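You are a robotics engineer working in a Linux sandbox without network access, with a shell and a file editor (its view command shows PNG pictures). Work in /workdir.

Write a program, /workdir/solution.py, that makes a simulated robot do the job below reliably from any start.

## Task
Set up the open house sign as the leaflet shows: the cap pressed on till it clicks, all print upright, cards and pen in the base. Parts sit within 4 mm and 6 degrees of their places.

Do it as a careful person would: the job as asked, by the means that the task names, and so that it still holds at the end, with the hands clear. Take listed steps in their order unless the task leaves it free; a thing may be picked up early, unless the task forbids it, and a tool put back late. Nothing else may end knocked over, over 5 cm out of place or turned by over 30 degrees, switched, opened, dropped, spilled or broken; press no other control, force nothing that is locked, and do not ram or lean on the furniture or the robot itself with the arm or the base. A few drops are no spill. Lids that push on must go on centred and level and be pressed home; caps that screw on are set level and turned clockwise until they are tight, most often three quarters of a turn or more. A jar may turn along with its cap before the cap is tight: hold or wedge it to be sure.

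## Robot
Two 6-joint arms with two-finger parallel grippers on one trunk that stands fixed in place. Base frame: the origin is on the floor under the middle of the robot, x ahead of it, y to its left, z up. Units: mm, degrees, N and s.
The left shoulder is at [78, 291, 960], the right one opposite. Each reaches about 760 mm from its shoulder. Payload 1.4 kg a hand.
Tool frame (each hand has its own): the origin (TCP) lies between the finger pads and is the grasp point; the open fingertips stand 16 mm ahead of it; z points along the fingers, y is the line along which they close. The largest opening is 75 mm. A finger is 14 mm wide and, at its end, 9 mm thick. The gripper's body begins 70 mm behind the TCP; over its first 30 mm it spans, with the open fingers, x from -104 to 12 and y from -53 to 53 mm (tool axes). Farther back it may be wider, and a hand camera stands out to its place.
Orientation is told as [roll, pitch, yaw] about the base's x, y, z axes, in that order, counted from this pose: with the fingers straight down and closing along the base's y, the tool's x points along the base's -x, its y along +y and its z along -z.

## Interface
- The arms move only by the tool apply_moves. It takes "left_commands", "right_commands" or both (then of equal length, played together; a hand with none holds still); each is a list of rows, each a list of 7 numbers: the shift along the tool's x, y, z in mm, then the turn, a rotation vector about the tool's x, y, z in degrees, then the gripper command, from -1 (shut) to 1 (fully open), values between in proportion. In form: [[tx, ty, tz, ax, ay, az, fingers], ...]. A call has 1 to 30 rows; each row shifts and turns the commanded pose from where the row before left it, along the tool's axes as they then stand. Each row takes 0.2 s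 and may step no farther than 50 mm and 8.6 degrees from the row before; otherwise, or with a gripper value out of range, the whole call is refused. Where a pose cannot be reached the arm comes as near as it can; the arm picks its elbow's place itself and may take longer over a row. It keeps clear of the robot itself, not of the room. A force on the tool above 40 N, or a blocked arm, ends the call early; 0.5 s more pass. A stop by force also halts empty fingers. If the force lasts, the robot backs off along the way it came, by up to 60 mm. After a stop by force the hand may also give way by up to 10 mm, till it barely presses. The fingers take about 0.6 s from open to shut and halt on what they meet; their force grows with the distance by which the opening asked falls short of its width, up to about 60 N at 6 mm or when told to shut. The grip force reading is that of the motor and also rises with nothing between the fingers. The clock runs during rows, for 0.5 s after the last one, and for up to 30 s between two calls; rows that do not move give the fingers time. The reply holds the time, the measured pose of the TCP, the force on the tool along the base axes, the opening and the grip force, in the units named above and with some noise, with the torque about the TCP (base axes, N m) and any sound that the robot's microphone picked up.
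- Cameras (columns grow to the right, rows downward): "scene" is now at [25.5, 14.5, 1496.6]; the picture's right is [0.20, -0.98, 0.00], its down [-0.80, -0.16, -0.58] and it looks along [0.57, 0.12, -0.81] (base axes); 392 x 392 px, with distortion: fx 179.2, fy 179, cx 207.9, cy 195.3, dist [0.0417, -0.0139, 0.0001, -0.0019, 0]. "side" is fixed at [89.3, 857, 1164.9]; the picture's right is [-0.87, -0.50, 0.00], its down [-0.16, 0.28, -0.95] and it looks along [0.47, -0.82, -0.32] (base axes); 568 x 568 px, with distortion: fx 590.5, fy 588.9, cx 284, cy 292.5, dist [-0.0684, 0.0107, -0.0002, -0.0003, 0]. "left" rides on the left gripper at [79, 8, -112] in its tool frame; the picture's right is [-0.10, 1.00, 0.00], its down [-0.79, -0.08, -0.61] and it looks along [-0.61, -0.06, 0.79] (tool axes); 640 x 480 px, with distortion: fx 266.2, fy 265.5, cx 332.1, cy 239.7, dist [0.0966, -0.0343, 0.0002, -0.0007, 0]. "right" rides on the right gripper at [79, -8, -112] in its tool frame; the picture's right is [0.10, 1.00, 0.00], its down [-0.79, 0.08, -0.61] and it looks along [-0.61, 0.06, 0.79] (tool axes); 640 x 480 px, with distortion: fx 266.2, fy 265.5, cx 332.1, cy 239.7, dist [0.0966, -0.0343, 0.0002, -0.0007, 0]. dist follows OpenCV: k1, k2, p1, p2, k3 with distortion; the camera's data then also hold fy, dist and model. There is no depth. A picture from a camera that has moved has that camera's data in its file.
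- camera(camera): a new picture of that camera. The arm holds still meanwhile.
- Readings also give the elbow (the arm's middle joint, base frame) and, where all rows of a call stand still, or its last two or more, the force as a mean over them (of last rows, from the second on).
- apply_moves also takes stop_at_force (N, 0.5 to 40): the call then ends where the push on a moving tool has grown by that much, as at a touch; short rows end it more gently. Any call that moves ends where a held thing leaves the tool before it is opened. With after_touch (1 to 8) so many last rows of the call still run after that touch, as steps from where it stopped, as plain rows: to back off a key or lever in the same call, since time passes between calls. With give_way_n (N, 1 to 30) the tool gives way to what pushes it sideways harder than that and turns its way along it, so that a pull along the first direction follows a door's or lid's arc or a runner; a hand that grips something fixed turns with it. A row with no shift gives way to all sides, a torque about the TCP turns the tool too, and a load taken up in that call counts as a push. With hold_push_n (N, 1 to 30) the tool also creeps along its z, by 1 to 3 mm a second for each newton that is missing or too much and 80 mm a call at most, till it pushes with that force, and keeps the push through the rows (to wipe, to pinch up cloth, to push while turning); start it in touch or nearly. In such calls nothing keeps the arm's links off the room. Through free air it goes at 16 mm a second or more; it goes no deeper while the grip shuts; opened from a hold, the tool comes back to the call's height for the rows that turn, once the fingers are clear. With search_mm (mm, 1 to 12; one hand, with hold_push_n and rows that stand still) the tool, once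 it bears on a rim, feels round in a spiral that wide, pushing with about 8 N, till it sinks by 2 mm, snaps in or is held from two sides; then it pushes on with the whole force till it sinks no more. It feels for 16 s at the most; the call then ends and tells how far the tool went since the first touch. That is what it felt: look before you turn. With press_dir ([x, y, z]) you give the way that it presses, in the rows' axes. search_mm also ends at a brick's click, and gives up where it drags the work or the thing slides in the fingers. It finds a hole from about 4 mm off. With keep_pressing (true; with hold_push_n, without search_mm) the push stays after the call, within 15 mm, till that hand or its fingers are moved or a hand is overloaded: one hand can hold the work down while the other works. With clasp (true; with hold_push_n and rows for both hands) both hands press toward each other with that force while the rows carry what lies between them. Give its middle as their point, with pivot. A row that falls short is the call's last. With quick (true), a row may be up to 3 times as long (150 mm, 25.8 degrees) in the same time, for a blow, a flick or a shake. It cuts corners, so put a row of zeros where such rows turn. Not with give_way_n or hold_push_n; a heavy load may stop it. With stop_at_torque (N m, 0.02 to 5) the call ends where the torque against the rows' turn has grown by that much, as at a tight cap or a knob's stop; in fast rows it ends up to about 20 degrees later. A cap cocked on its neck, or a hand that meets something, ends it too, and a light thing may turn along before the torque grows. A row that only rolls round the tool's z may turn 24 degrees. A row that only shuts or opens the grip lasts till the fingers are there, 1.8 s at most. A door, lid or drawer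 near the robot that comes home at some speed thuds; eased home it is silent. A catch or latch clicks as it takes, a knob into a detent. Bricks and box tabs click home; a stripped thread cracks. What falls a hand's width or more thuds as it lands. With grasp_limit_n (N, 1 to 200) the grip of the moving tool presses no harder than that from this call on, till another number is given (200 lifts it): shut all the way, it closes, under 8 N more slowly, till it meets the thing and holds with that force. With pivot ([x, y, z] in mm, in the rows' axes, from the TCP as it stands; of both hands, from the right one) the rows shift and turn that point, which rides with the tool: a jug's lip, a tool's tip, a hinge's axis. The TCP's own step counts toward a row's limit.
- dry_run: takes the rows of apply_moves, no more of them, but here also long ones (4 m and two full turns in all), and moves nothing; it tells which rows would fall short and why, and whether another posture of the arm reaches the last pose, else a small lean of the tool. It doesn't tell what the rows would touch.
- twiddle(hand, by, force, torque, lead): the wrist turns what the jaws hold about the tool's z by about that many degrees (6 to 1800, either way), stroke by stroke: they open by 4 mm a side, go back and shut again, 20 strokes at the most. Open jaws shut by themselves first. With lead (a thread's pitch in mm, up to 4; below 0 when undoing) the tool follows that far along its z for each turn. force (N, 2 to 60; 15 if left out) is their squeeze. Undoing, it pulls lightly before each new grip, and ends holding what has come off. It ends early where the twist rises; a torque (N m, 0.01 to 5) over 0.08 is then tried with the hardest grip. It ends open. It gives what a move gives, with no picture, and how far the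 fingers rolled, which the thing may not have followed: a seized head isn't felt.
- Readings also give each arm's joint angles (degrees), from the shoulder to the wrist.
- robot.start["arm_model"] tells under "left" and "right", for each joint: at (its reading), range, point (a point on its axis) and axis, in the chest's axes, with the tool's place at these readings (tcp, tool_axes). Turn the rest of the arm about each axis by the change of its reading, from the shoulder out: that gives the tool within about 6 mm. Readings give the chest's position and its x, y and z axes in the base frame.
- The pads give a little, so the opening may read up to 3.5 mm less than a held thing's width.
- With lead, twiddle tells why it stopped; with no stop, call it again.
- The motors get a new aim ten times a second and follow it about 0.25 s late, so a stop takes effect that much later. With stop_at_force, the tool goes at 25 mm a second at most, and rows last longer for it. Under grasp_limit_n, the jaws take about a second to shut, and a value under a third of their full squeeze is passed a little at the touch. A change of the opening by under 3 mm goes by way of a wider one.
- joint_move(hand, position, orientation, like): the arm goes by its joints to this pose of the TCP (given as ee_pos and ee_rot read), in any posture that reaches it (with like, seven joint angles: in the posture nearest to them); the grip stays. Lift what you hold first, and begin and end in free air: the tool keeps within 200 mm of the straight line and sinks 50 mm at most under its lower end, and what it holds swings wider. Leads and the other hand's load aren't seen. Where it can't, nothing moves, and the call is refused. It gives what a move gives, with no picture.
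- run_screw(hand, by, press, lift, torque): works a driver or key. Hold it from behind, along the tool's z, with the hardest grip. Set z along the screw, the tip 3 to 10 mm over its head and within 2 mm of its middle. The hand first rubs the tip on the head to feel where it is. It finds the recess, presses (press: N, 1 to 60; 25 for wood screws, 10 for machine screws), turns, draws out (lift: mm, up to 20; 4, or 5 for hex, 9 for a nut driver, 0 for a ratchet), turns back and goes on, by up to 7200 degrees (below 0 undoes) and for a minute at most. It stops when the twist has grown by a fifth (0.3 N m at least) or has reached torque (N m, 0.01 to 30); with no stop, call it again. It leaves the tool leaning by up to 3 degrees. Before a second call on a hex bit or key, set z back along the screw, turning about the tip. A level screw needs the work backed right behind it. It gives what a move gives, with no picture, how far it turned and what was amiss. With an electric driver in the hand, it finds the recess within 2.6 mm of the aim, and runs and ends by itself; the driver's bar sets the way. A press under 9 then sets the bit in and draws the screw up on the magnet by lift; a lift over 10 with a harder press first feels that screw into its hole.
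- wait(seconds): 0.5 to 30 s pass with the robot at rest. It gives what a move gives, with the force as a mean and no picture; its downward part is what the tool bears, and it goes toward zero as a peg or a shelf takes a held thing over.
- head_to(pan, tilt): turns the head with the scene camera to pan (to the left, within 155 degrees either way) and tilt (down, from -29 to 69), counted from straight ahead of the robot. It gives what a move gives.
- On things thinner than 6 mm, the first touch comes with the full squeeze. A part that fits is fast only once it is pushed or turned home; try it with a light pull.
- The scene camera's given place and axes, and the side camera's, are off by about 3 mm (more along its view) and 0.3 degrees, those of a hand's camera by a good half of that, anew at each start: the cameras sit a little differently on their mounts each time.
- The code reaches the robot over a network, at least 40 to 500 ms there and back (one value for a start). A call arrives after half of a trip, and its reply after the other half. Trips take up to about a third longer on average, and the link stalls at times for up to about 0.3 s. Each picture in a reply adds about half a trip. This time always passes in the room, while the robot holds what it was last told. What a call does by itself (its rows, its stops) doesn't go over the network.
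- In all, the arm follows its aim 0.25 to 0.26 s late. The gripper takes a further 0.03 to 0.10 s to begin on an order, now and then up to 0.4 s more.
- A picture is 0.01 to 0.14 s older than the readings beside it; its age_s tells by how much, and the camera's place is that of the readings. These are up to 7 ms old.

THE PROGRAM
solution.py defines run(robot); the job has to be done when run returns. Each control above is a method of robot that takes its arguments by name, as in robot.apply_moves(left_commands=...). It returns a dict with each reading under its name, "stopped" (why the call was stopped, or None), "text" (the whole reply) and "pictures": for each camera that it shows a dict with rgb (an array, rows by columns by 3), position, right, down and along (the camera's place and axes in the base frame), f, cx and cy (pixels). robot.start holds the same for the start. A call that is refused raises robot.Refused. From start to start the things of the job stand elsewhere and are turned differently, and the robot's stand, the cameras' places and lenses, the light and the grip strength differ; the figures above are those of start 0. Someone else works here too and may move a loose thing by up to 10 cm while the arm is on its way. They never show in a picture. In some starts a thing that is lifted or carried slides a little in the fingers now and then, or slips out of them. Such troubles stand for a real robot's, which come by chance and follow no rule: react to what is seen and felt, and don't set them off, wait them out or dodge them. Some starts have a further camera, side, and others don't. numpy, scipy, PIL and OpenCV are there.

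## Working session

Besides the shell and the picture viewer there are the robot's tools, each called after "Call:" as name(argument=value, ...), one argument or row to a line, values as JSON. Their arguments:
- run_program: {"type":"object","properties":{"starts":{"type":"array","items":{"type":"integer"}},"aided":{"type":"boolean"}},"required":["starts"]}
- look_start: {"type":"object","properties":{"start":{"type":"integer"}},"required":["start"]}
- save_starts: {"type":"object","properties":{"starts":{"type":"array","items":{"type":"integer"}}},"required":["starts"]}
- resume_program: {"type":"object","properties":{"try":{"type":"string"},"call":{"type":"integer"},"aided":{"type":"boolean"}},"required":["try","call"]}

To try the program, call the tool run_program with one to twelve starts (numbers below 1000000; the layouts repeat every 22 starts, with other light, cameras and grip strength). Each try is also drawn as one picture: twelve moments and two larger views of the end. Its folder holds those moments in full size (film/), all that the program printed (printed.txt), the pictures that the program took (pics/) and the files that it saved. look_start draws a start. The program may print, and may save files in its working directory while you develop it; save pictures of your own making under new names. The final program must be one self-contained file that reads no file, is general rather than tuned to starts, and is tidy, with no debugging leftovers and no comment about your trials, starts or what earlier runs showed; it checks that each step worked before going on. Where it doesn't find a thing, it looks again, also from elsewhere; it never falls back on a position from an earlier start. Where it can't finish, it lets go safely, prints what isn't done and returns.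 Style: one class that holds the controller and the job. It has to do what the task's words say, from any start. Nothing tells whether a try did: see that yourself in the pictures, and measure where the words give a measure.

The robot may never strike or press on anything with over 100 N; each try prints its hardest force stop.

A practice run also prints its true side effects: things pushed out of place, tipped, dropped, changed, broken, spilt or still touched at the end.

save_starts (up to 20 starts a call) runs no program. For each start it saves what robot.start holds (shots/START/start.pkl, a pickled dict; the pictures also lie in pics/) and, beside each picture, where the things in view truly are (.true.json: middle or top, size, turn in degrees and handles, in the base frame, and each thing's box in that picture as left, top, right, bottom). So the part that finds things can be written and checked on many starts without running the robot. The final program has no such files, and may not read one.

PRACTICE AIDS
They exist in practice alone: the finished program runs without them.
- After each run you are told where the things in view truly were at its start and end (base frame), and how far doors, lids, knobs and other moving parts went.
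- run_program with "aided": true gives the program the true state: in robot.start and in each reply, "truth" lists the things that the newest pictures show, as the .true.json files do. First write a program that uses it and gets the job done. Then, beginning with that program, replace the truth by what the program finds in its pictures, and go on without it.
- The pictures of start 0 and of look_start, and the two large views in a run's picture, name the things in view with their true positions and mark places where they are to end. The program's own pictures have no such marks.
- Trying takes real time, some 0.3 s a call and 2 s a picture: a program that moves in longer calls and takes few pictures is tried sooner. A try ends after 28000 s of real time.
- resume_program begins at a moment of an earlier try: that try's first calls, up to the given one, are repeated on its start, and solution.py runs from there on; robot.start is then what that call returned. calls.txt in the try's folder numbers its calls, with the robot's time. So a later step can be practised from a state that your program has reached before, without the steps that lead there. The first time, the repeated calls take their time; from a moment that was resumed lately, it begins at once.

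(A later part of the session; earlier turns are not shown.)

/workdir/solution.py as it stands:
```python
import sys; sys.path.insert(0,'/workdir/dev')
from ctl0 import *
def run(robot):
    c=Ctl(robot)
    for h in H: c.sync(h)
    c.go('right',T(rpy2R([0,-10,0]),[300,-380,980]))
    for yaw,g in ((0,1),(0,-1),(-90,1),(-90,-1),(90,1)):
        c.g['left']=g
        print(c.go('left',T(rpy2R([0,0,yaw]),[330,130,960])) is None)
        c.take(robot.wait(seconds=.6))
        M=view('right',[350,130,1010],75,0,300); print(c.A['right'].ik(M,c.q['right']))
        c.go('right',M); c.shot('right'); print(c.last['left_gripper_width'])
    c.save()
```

```bash
cd /workdir; ls; ls dev tools runs; wc -l dev/*.py tools/*.py solution.py; cat dev/kin.py dev/aik.py
```

```text
dev
geo.pkl
geo0.pkl
pics
runs
shots
solution.py
start0
tools
view
dev:
__pycache__
aik.py
ctl0.py
kin.py
vis0.py
x0.py

runs:
003_start15
004_start15
005_start15
006_start18
006_start9
007_start10
008_start10

tools:
ba.py
ba2.py
lay.py
mont.py
rect.py
t1.py
t2.py
t3.py
t4.py
t5.py
t6.py
t7.py
   21 dev/aik.py
   59 dev/ctl0.py
   44 dev/kin.py
  137 dev/vis0.py
   12 dev/x0.py
   34 tools/ba.py
   61 tools/ba2.py
   15 tools/lay.py
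   12 tools/mont.py
   25 tools/rect.py
   17 tools/t1.py
   20 tools/t2.py
   21 tools/t3.py
   18 tools/t4.py
   38 tools/t5.py
    9 tools/t6.py
   27 tools/t7.py
   13 solution.py
  583 total
import numpy as np
from scipy.spatial.transform import Rotation as Rot
R0=np.diag([-1.,1,-1])
J6=[0,1,3,4,5,6]
def rv(v): 
    v=np.asarray(v,float); a=np.sqrt(v@v)
    K=np.array([[0,-v[2],v[1]],[v[2],0,-v[0]],[-v[1],v[0],0]])
    if a<1e-9: return np.eye(3)+K
    return np.eye(3)+np.sin(a)/a*K+(1-np.cos(a))/a**2*K@K
def lg(R): return Rot.from_matrix(R).as_rotvec()
def T(R=np.eye(3),p=(0,0,0)):
    M=np.eye(4);M[:3,:3]=R;M[:3,3]=p;return M
def inv(M): return T(M[:3,:3].T,-M[:3,:3].T@M[:3,3])
def rpy2R(r): return Rot.from_euler('xyz',r,degrees=True).as_matrix()@R0
def R2rpy(R): return Rot.from_matrix(R@R0).as_euler('xyz',degrees=True)
def ortho(R):
    u,_,v=np.linalg.svd(R);return u@v
class Arm:
    def __init__(s,start,h):
        m=start['arm_model'][h]; c=np.array([0,0,960.])
        s.q0=np.array(m['at'])[J6]; s.lim=np.array(m['range'])[J6]
        s.p=np.array(m['point'])[J6]+c; a=np.array(m['axis'])[J6]; s.a=a/np.linalg.norm(a,axis=1)[:,None]
        s.T0=T(ortho(np.array(m['tool_axes']).T),np.array(m['tcp'])+c)
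    def chain(s,q):
        R=np.eye(3);t=np.zeros(3);P=np.zeros((6,3));A=np.zeros((6,3))
        for i in range(6):
            P[i]=R@s.p[i]+t;A[i]=R@s.a[i]
            Ri=rv(A[i]*np.radians(q[i]-s.q0[i]))
            R=Ri@R;t=Ri@(t-P[i])+P[i]
        return T(R,t)@s.T0,P,A
    def fk(s,q): return s.chain(q)[0]
    def jac(s,q):
        M,P,A=s.chain(q)
        return M,np.vstack([np.cross(A,M[:3,3]-P).T,A.T])
    def ik(s,M,q,it=40):
        q=np.array(q,float); W=np.array([1,1,1,200,200,200.])
        for _ in range(it):
            C,J=s.jac(q)
            e=np.r_[M[:3,3]-C[:3,3],lg(M[:3,:3]@C[:3,:3].T)]*W
            if np.abs(e).max()<0.01: break
            Jw=J*W[:,None]
            d=np.degrees(np.linalg.solve(Jw.T@Jw+np.eye(6)*(4+0.01*e@e),Jw.T@e))
            q=np.clip(q+d*min(1,30/np.abs(d).max()),s.lim[:,0],s.lim[:,1])
        return q,np.linalg.norm(e)
import numpy as np
LIM=np.array([[-148,173],[-88,118],[2,175],[-88,88],[2,178],[-118,118]],float)
def aik(h,M):
    """returns q (...,6) and slack in degrees"""
    s=1 if h=='right' else -1
    x,z=M[...,:3,0]*[1,s,1],M[...,:3,2]*[1,s,1]
    W=M[...,:3,3]*[1,s,1]-166.3*z-44*x-[60,-300,960]
    a=np.arctan2(W[...,1],W[...,0]); c,n=np.cos(a),np.sin(a)
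    loc=lambda v:(v[...,0]*c+v[...,1]*n,-v[...,0]*n+v[...,1]*c,v[...,2])
    zr,zt,zz=loc(z); xr,xt,xz=loc(x)
    ps=np.arctan2(-zz,zr); q5=-np.arcsin(np.clip(zt,-1,1))
    dn=-xr*np.sin(ps)-xz*np.cos(ps); fw=xr*np.cos(ps)-xz*np.sin(ps)
    q6=np.arctan2(fw*np.sin(q5)+xt*np.cos(q5),dn)
    r=np.hypot(W[...,0],W[...,1])-20-74*np.cos(ps); u=W[...,2]+74*np.sin(ps)
    L1,L2,off=264,np.hypot(245,60),np.arctan2(60,245); d2=r*r+u*u
    ce=(d2-L1*L1-L2*L2)/(2*L1*L2); e=np.arccos(np.clip(ce,-1,1))
    q2=np.arctan2(r,u)-np.arctan2(L2*np.sin(e),L1+L2*np.cos(e)); q3=e+off
    q4=ps-(q2+q3-np.pi/2)
    q=np.degrees(np.stack([a,q2,q3,q4,q5+np.pi/2,q6],-1))
    slack=np.minimum(np.minimum(q-LIM[:,0],LIM[:,1]-q).min(-1),(L1+L2-np.sqrt(d2)))
    return q,slack
```

```bash
cd /workdir; cat dev/ctl0.py; cat dev/vis0.py
```

```text
import sys; sys.path.insert(0,'/workdir/dev')
from kin import *
import pickle,time
np.set_printoptions(precision=2,suppress=True,linewidth=200)
H=('left','right')
BAND=np.array([.33,1.1,.9,1.3,1.05,.88])
def unit(v): v=np.asarray(v,float); return v/np.linalg.norm(v)
def frame(z,xhint):
    z=unit(z); x=unit(np.asarray(xhint,float)-z*(z@xhint)); return np.array([x,np.cross(z,x),z]).T
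def dirn(az,el):
    az,el=np.radians([az,el]); return np.array([np.cos(az)*np.cos(el),np.sin(az)*np.cos(el),-np.sin(el)])
class Ctl:
    def __init__(s,robot):
        s.r=robot; s.S=robot.start; s.A={h:Arm(s.S,h) for h in H}; s.g={h:1. for h in H}; s.shots=[]; s.q={}; s.qc={}
        s.take(s.S)
    def take(s,r):
        s.last=r
        for h in H: s.q[h]=np.array(r[h+'_joint angles'])[J6]
        if r.get('stopped'): print('STOP',r['stopped'])
        return r
    def sync(s,h):
        M=s.A[h].fk(s.q[h]); s.take(s.r.joint_move(hand=h,position=list(map(float,M[:3,3])),orientation=list(map(float,R2rpy(M[:3,:3]))),like=[float(x) for x in np.insert(s.q[h],2,0)]))
        s.qc[h]=s.A[h].ik(M,s.q[h])[0]
    def play(s,h,qs,**kw):
        C=s.A[h].fk(s.qc[h]); rows=[]
        for q in qs:
            M=s.A[h].fk(q); D=inv(C)@M; C=M
            rows.append([*map(float,D[:3,3]),*map(float,np.degrees(lg(D[:3,:3]))),s.g[h]])
        for i in range(0,len(rows),30): r=s.take(s.r.apply_moves(**{h+'_commands':rows[i:i+30]},**kw))
        s.qc[h]=np.array(qs[-1]); return r
    def goq(s,h,q):
        d=q-s.q[h]; c=q+BAND*np.clip(d/0.3,-1,1); c=np.clip(c,s.A[h].lim[:,0]+.5,s.A[h].lim[:,1]-.5); a=s.qc[h]
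        n=1
        while True:
            Ms=[s.A[h].fk(a+(c-a)*i/n) for i in range(n+1)]
            if all(np.linalg.norm(x[:3,3]-y[:3,3])<45 and np.degrees(np.linalg.norm(lg(x[:3,:3].T@y[:3,:3])))<8.2 for x,y in zip(Ms,Ms[1:])): break
            n+=1
        return s.play(h,[a+(c-a)*(i+1)/n for i in range(n)]+[c])
    def go(s,h,M):
        q,e=s.A[h].ik(M,s.q[h])
        if e>1: return None
        return s.goq(h,q)
    def shot(s,cam,tag=None):
        p=s.r.camera(camera=cam)['pictures'][cam]
        s.shots.append(dict(cam=cam,tag=tag,pic=p,read={k:v for k,v in s.last.items() if k not in('truth','pictures','text')},qc=dict(s.qc)))
        return p
    def save(s): pickle.dump((s.S,s.shots),open('log.pkl','wb'))
def view(h,P,az,el,dist):
    R=frame(dirn(az,el+13.5),dirn(az,el+103.5)); cam=np.asarray(P,float)-dirn(az,el)*dist
    return T(R,cam-R@np.array([79,8 if h=='left' else -8,-112]))
HP=np.array([[x,y,z] for x in(-104,-45,12) for y in(-75,0,75) for z in(-70,-100)]+[[0,y,z] for y in(-47,47) for z in(16,-20)]+[[95,y,z] for y in(-25,25) for z in(-95,-135)]+[[-44,0,-180],[-44,0,-240]],float)
def clear(M,truth,m=25):
    P=HP@M[:3,:3].T+M[:3,3]
    if P[:,2].min()<790+m: return False
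    for t in truth:
        if t['foot_top_z'][1]<800: continue
        R=rv([0,0,np.radians(t['yaw'])]); d=np.abs((P-t['centre'])@R)-np.array(t['size'])/2
        if (d.max(1)<m+15).any(): return False
    return True
from kin import *
import cv2
from types import SimpleNamespace as NS
def unit(v): v=np.asarray(v,float); return v/np.maximum(np.linalg.norm(v,axis=-1,keepdims=True),1e-12)
def rect(x0,x1,y0,y1,z): return np.array([[x0,y0,z],[x1,y0,z],[x1,y1,z],[x0,y1,z]],float)
def sq(w,z): return rect(-w/2,w/2,-w/2,w/2,z)
# segment row: a(3) b(3) n1(3) n2(3) ra rb
def seg(a,b,n1=(0,0,0),n2=None,ra=0,rb=None): return np.r_[a,b,n1,n1 if n2 is None else n2,ra,ra if rb is None else rb]
def prism(lo,hi,draw='bts'):
    c=(lo.mean(0)+hi.mean(0))/2
    F=[lo,hi]+[np.array([lo[i],lo[(i+1)%4],hi[(i+1)%4],hi[i]]) for i in range(4)]
    N=[unit(np.cross(f[2]-f[0],f[3]-f[1])) for f in F]; N=[n*np.sign(n@(f.mean(0)-c)) for n,f in zip(N,F)]
    S=[]
    for i in range(4):
        if 'b' in draw: S.append(seg(lo[i],lo[(i+1)%4],N[0],N[2+i]))
        if 't' in draw: S.append(seg(hi[i],hi[(i+1)%4],N[1],N[2+i]))
        if 's' in draw: S.append(seg(lo[i],hi[i],N[2+i],N[2+(i-1)%4]))
    return S,[np.array([np.r_[n,n@f.mean(0)] for n,f in zip(N,F)])]
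def box(x0,x1,y0,y1,z0,z1,draw='bts'): return prism(rect(x0,x1,y0,y1,z0),rect(x0,x1,y0,y1,z1),draw)
def loop(P,n): return [seg(a,b,n) for a,b in zip(P,np.roll(P,-1,0))],[]
def circ(c,r,u,v,k=16): 
    a=np.arange(k)*2*np.pi/k; return np.asarray(c,float)+r*1.013*(np.outer(np.cos(a),u)+np.outer(np.sin(a),v))
def rod(a,b,ra,rb=None):
    rb=ra if rb is None else rb
    return [seg(a,b,ra=ra,rb=rb),seg(a,b,ra=-ra,rb=-rb)],[]
def part(*L): return NS(seg=np.array([s for l in L for s in l[0]]),solid=np.array([s for l in L for s in l[1]]).reshape(-1,6,4))
X,Y,Z=np.eye(3)
G0=dict(sx=-95,sy=22,sw=27,cx=10,cy=-27,cl=92,cw=18,px=105,py=-30,pr=6.5,bl=250,bw=110,bh=38,
  pw=26,ps=205,tw=20,fc=4,fw=22,pl=255,
  sl=32,sh=36,hw=21,a0=-36,a1=209,aw=14,ah=26,k0=33,k1=45,k2=189,k3=201,kw=12,kh=46,g0=60,g1=160,gz=12,gy=27,gt=15,gr=2.5,
  cb=30,c1=16,c2=36,c3=10,ch=36,
  nw=160,nh=105,nt=5,rx=50,rz=127,ro=11,ri=6.5,rt=2,
  tl=150,tt=4,th=42, dl=89,dt=16,dh=51, er=6,e1=19,e2=128,hl=180,hb=90,hh=18)
def models(g):
    g=NS(**g); M={}
    M['base']=part(box(-g.bl/2,g.bl/2,-g.bw/2,g.bw/2,0,g.bh),loop(sq(g.sw,g.bh)+[g.sx,g.sy,0],Z),loop(rect(-g.cl/2,g.cl/2,-g.cw/2,g.cw/2,g.bh)+[g.cx,g.cy,0],Z),loop(circ([g.px,g.py,g.bh],g.pr,X,Y,12),Z))
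    M['post']=part(prism(sq(g.fw,0),sq(g.pw,g.fc),'b'),prism(sq(g.pw,g.fc),sq(g.pw,g.ps)),prism(sq(g.tw,g.ps),sq(g.tw,g.pl),'ts'))
    w=g.aw/2;k=g.kw/2
    M['arm']=part(prism(sq(g.sl,0),sq(g.sl,g.sh)),loop(sq(g.hw,g.sh),Z),box(g.a0,g.a1,-w,w,0,g.ah),box(g.k0,g.k1,-k,k,g.ah,g.kh,'st'),box(g.k2,g.k3,-k,k,g.ah,g.kh,'st'),
        *[rod([x,-w-1,g.gz],[x,-g.gy,g.gt],g.gr) for x in (g.g0,g.g1)])
    M['cap']=part(prism(sq(g.cb,0),sq(g.cb,g.c1),'bs'),prism(sq(g.c2,g.c1),sq(g.c3,g.ch)))
    M['panel']=part(box(-g.nw/2,g.nw/2,-g.nt/2,g.nt/2,0,g.nh),*[loop(circ([x,0,g.rz],r,X,Z,12),0*Y) for x in(-g.rx,g.rx) for r in (g.ro,g.ri)])
    M['strip']=part(box(-g.tl/2,g.tl/2,-g.tt/2,g.tt/2,0,g.th))
    M['cards']=part(box(-g.dl/2,g.dl/2,-g.dt/2,g.dt/2,0,g.dh))
    M['pen']=part(rod([0,0,0],[0,0,g.e1],1,g.er),rod([0,0,g.e1],[0,0,g.e2],g.er))
    M['holder']=part(box(-g.hl/2,g.hl/2,-g.hb/2,g.hb/2,0,g.hh))
    return M
def Rz(d): return rv(Z*np.radians(d))
def Rx(d): return rv(X*np.radians(d))
def Ry(d): return rv(Y*np.radians(d))
def from_truth(tr):
    O={}
    for t in tr:
        n=t['name'];c=np.array(t['centre']);R=Rz(t['yaw'])
        if t['tilt']>45: R=R@Rx(-90)
        k={'sign base':('base',[0,0,19]),'sign post':('post',[0,0,127.5]),'sign arm':('arm',[86.5,-6,23]),'post cap':('cap',[0,0,18]),'sign panel':('panel',[0,0,69]),'open house strip':('strip',[0,0,21]),'business card pack':('cards',[0,0,25.5]),'pen':('pen',[0,0,67]),'slotted holder':('holder',[0,0,9])}.get(n)
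        if k: O[k[0]]=T(R,c-R@np.array(k[1]))
    return O
def campose(p): return T(ortho(np.array([p['right'],p['down'],p['along']]).T),p['position'])
def project(p,C,P):
    Q=(P-C[:3,3])@C[:3,:3]; z=np.maximum(Q[...,2],1); x=Q[...,0]/z; y=Q[...,1]/z
    k1,k2,p1,p2,_=p['dist']; r2=x*x+y*y; rr=np.minimum(r2,2.6); s=1+k1*rr+k2*rr*rr
    return np.stack([p['f']*(x*s+2*p1*x*y+p2*(r2+2*x*x))+p['cx'],p['fy']*(y*s+p1*(r2+2*y*y)+2*p2*x*y)+p['cy']],-1)
def rays(p,C,uv):
    K=np.array([[p['f'],0,p['cx']],[0,p['fy'],p['cy']],[0,0,1]])
    n=cv2.undistortPoints(np.asarray(uv,float).reshape(-1,1,2),K,np.array(p['dist']))[:,0]
    return np.c_[n,np.ones(len(n))]@C[:3,:3].T
def place(solid,M):
    n=solid[...,:3]@M[:3,:3].T; return np.concatenate([n,(solid[...,3]+n@M[:3,3])[...,None]],-1)
def hidden(eye,P,solids,eps=0.4):
    den=np.einsum('mfk,nk->nmf',solids[...,:3],P-eye); num=(solids[...,3]-eps-solids[...,:3]@eye)[None]
    t=num/np.where(np.abs(den)<1e-9,1e-9,den)
    t0=np.where(den<0,t,0).max(2); t1=np.where(den>=0,t,1).min(2)
    return (np.maximum(t0,0)<np.minimum(t1,1)).any(1)
def hand_solids(w):
    L=[box(-110,16,-62,62,-200,-68)]
    for s in(-1,1):
        y=lambda a,b: sorted((s*(w/2+a),s*(w/2+b)))
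        L.append(prism(rect(-100,14,*y(-1.5,34),-72),rect(-24,11,*y(-1.5,15),-12)))
        L.append(prism(rect(-24,11,*y(-1.5,15),-13),rect(-6,9,*y(-1.5,5),18)))
    return part(*L).solid
def points(sg,idx,fr,M,eye):
    s=sg[idx]; R=M[:3,:3]; a=s[:,:3]@R.T+M[:3,3]; b=s[:,3:6]@R.T+M[:3,3]
    side=unit(np.cross(b-a,(a+b)/2-eye)); a=a+side*s[:,12:13]; b=b+side*s[:,13:14]
    return a+(b-a)*fr[:,None],unit(b-a)
def samples(m,M,p,C,solids,step=5):
    eye=C[:3,3]; R=M[:3,:3]; sg=m.seg
    mid=(sg[:,:3]+sg[:,3:6])/2@R.T+M[:3,3]
    n=np.clip(np.round(np.linalg.norm(sg[:,3:6]-sg[:,:3],axis=1)*p['f']/np.linalg.norm(mid-eye,axis=1)/step),1,40).astype(int)
    idx=np.repeat(np.arange(len(sg)),n); fr=np.concatenate([(np.arange(k)+.7)/(k+.4) for k in n])
    P,t=points(sg,idx,fr,M,eye); v=unit(eye-P)
    f1=(sg[idx,6:9]@R.T*v).sum(1); f2=(sg[idx,9:12]@R.T*v).sum(1)
    u=project(p,C,P); d=project(p,C,P+t*.5)-u; h,w=p['rgb'].shape[:2]
    ok=((np.maximum(f1,f2)>0.08)|((f1==0)&(f2==0)))&((P-eye)@C[:3,2]>30)&(u>4).all(1)&(u<[w-5,h-5]).all(1)&(np.abs((t*v).sum(1))<.95)
    ok[ok]&=~hidden(eye,P[ok],solids)
    d=unit(d)
    return NS(idx=idx[ok],fr=fr[ok],P=P[ok],u=u[ok],n=np.c_[-d[:,1],d[:,0]][ok])
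REF=np.array([450.,0,800])
def twistjac(p,C,P):
    u=project(p,C,P); D=np.stack([(project(p,C,P+e*.1)-u)/.1 for e in np.eye(3)],-1)
    return np.concatenate([D,np.cross((P-REF)[:,None],D)],-1)
def nudge(M,d):
    R=rv(d[3:]); return T(R@M[:3,:3],R@(M[:3,3]-REF)+REF+d[:3])
def prep(p):
    im=p['rgb'].astype(np.float32); im=cv2.GaussianBlur(im,(0,0),.7)
    l=np.log(im+25); f=np.dstack([l.mean(2),(l[...,0]-l[...,2])*1.0,(l[...,0]+l[...,2])/2*1.0-l[...,1]])
    import os; p['feat']=(cv2.GaussianBlur((p['rgb'].astype(np.float32)/255)**float(os.environ.get('GAM',1)),(0,0),.6)); p['gam']=float(os.environ.get('GAM',1))
    gx=cv2.Sobel(f,-1,1,0)/8; gy=cv2.Sobel(f,-1,0,1)/8
    xx=(gx*gx).sum(2);yy=(gy*gy).sum(2);xy=(gx*gy).sum(2)
    ang=.5*np.arctan2(2*xy,xx-yy); mag=np.sqrt((xx+yy+np.hypot(xx-yy,2*xy))/2)
    e=cv2.Canny((mag*np.cos(ang)*1000).astype(np.int16),(mag*np.sin(ang)*1000).astype(np.int16),22,40,L2gradient=True)>0
    p['edge']=e
    p['dt']=np.stack([cv2.distanceTransform((~(e&(np.abs(np.sin(ang-k*np.pi/8))<.36))).astype(np.uint8),cv2.DIST_L2,3) for k in range(8)])
def search(p,u,n,J,rng,rounds=7,N=1500):
    h,w=p['dt'].shape[1:]; k=np.round(np.arctan2(n[:,1],n[:,0])/(np.pi/8)).astype(int)%8
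    s=rng.permutation(len(u))[:250]; u,J,k=u[s],J[s],k[s]
    dim=J.shape[2]; Jf=J.reshape(-1,dim); spread=np.sqrt((Jf**2).sum(1).mean()); D=rng.normal(size=(N*3,dim)); D[0]=0
    Hh=Jf.T@Jf/len(Jf)
    for sg in np.geomspace(max(spread/3,2),1.5,rounds):
        q=np.rint(u+(D@Jf.T).reshape(len(D),-1,2)).astype(int)
        d=p['dt'][k,np.clip(q[...,1],0,h-1),np.clip(q[...,0],0,w-1)]
        sc=(1/(1+(d/sg)**2)).mean(1)-.006*(D**2).sum(1)
        best=D[np.argsort(-sc)[:30]]
        L=np.linalg.cholesky(np.linalg.inv(Hh/(sg*.5)**2+np.eye(dim)*4))
        D=np.vstack([best,best[rng.integers(0,30,N)]+rng.normal(size=(N,dim))@L.T])
    return best[0],sc.max()
def measure(p,u,n,reach):
    s=np.arange(-reach-1,reach+1.01,.5); t=np.c_[n[:,1],-n[:,0]]
    prof=0
    for o in(-1.6,0,1.6):
        q=(u[:,None]+n[:,None]*s[None,:,None]+t[:,None]*o).astype(np.float32)
        prof=prof+cv2.remap(p['feat'],q[...,0],q[...,1],cv2.INTER_CUBIC,borderMode=cv2.BORDER_REPLICATE)/3
    d=prof[:,2:]-prof[:,:-2]; d=d-d.mean(2,keepdims=True)*.4; g=np.linalg.norm(d,axis=2)/(prof.mean((1,2))[:,None]+.1**p['gam'])/p['gam']; s=s[1:-1]
    a,b,c=g[:,:-2],g[:,1:-1],g[:,2:]; s=s[1:-1]
    sc=((b>=a)&(b>c)&(b>.015))*b/(b+.05)*np.exp(-(s/reach)**2*1.2)
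    i=sc.argmax(1); r=np.arange(len(u)); a,b,c=a[r,i],b[r,i],c[r,i]
    return s[i]+.25*(a-c)/np.minimum(a-2*b+c,-1e-9),np.where(sc[r,i]>0,b/(b+.03),0)
```

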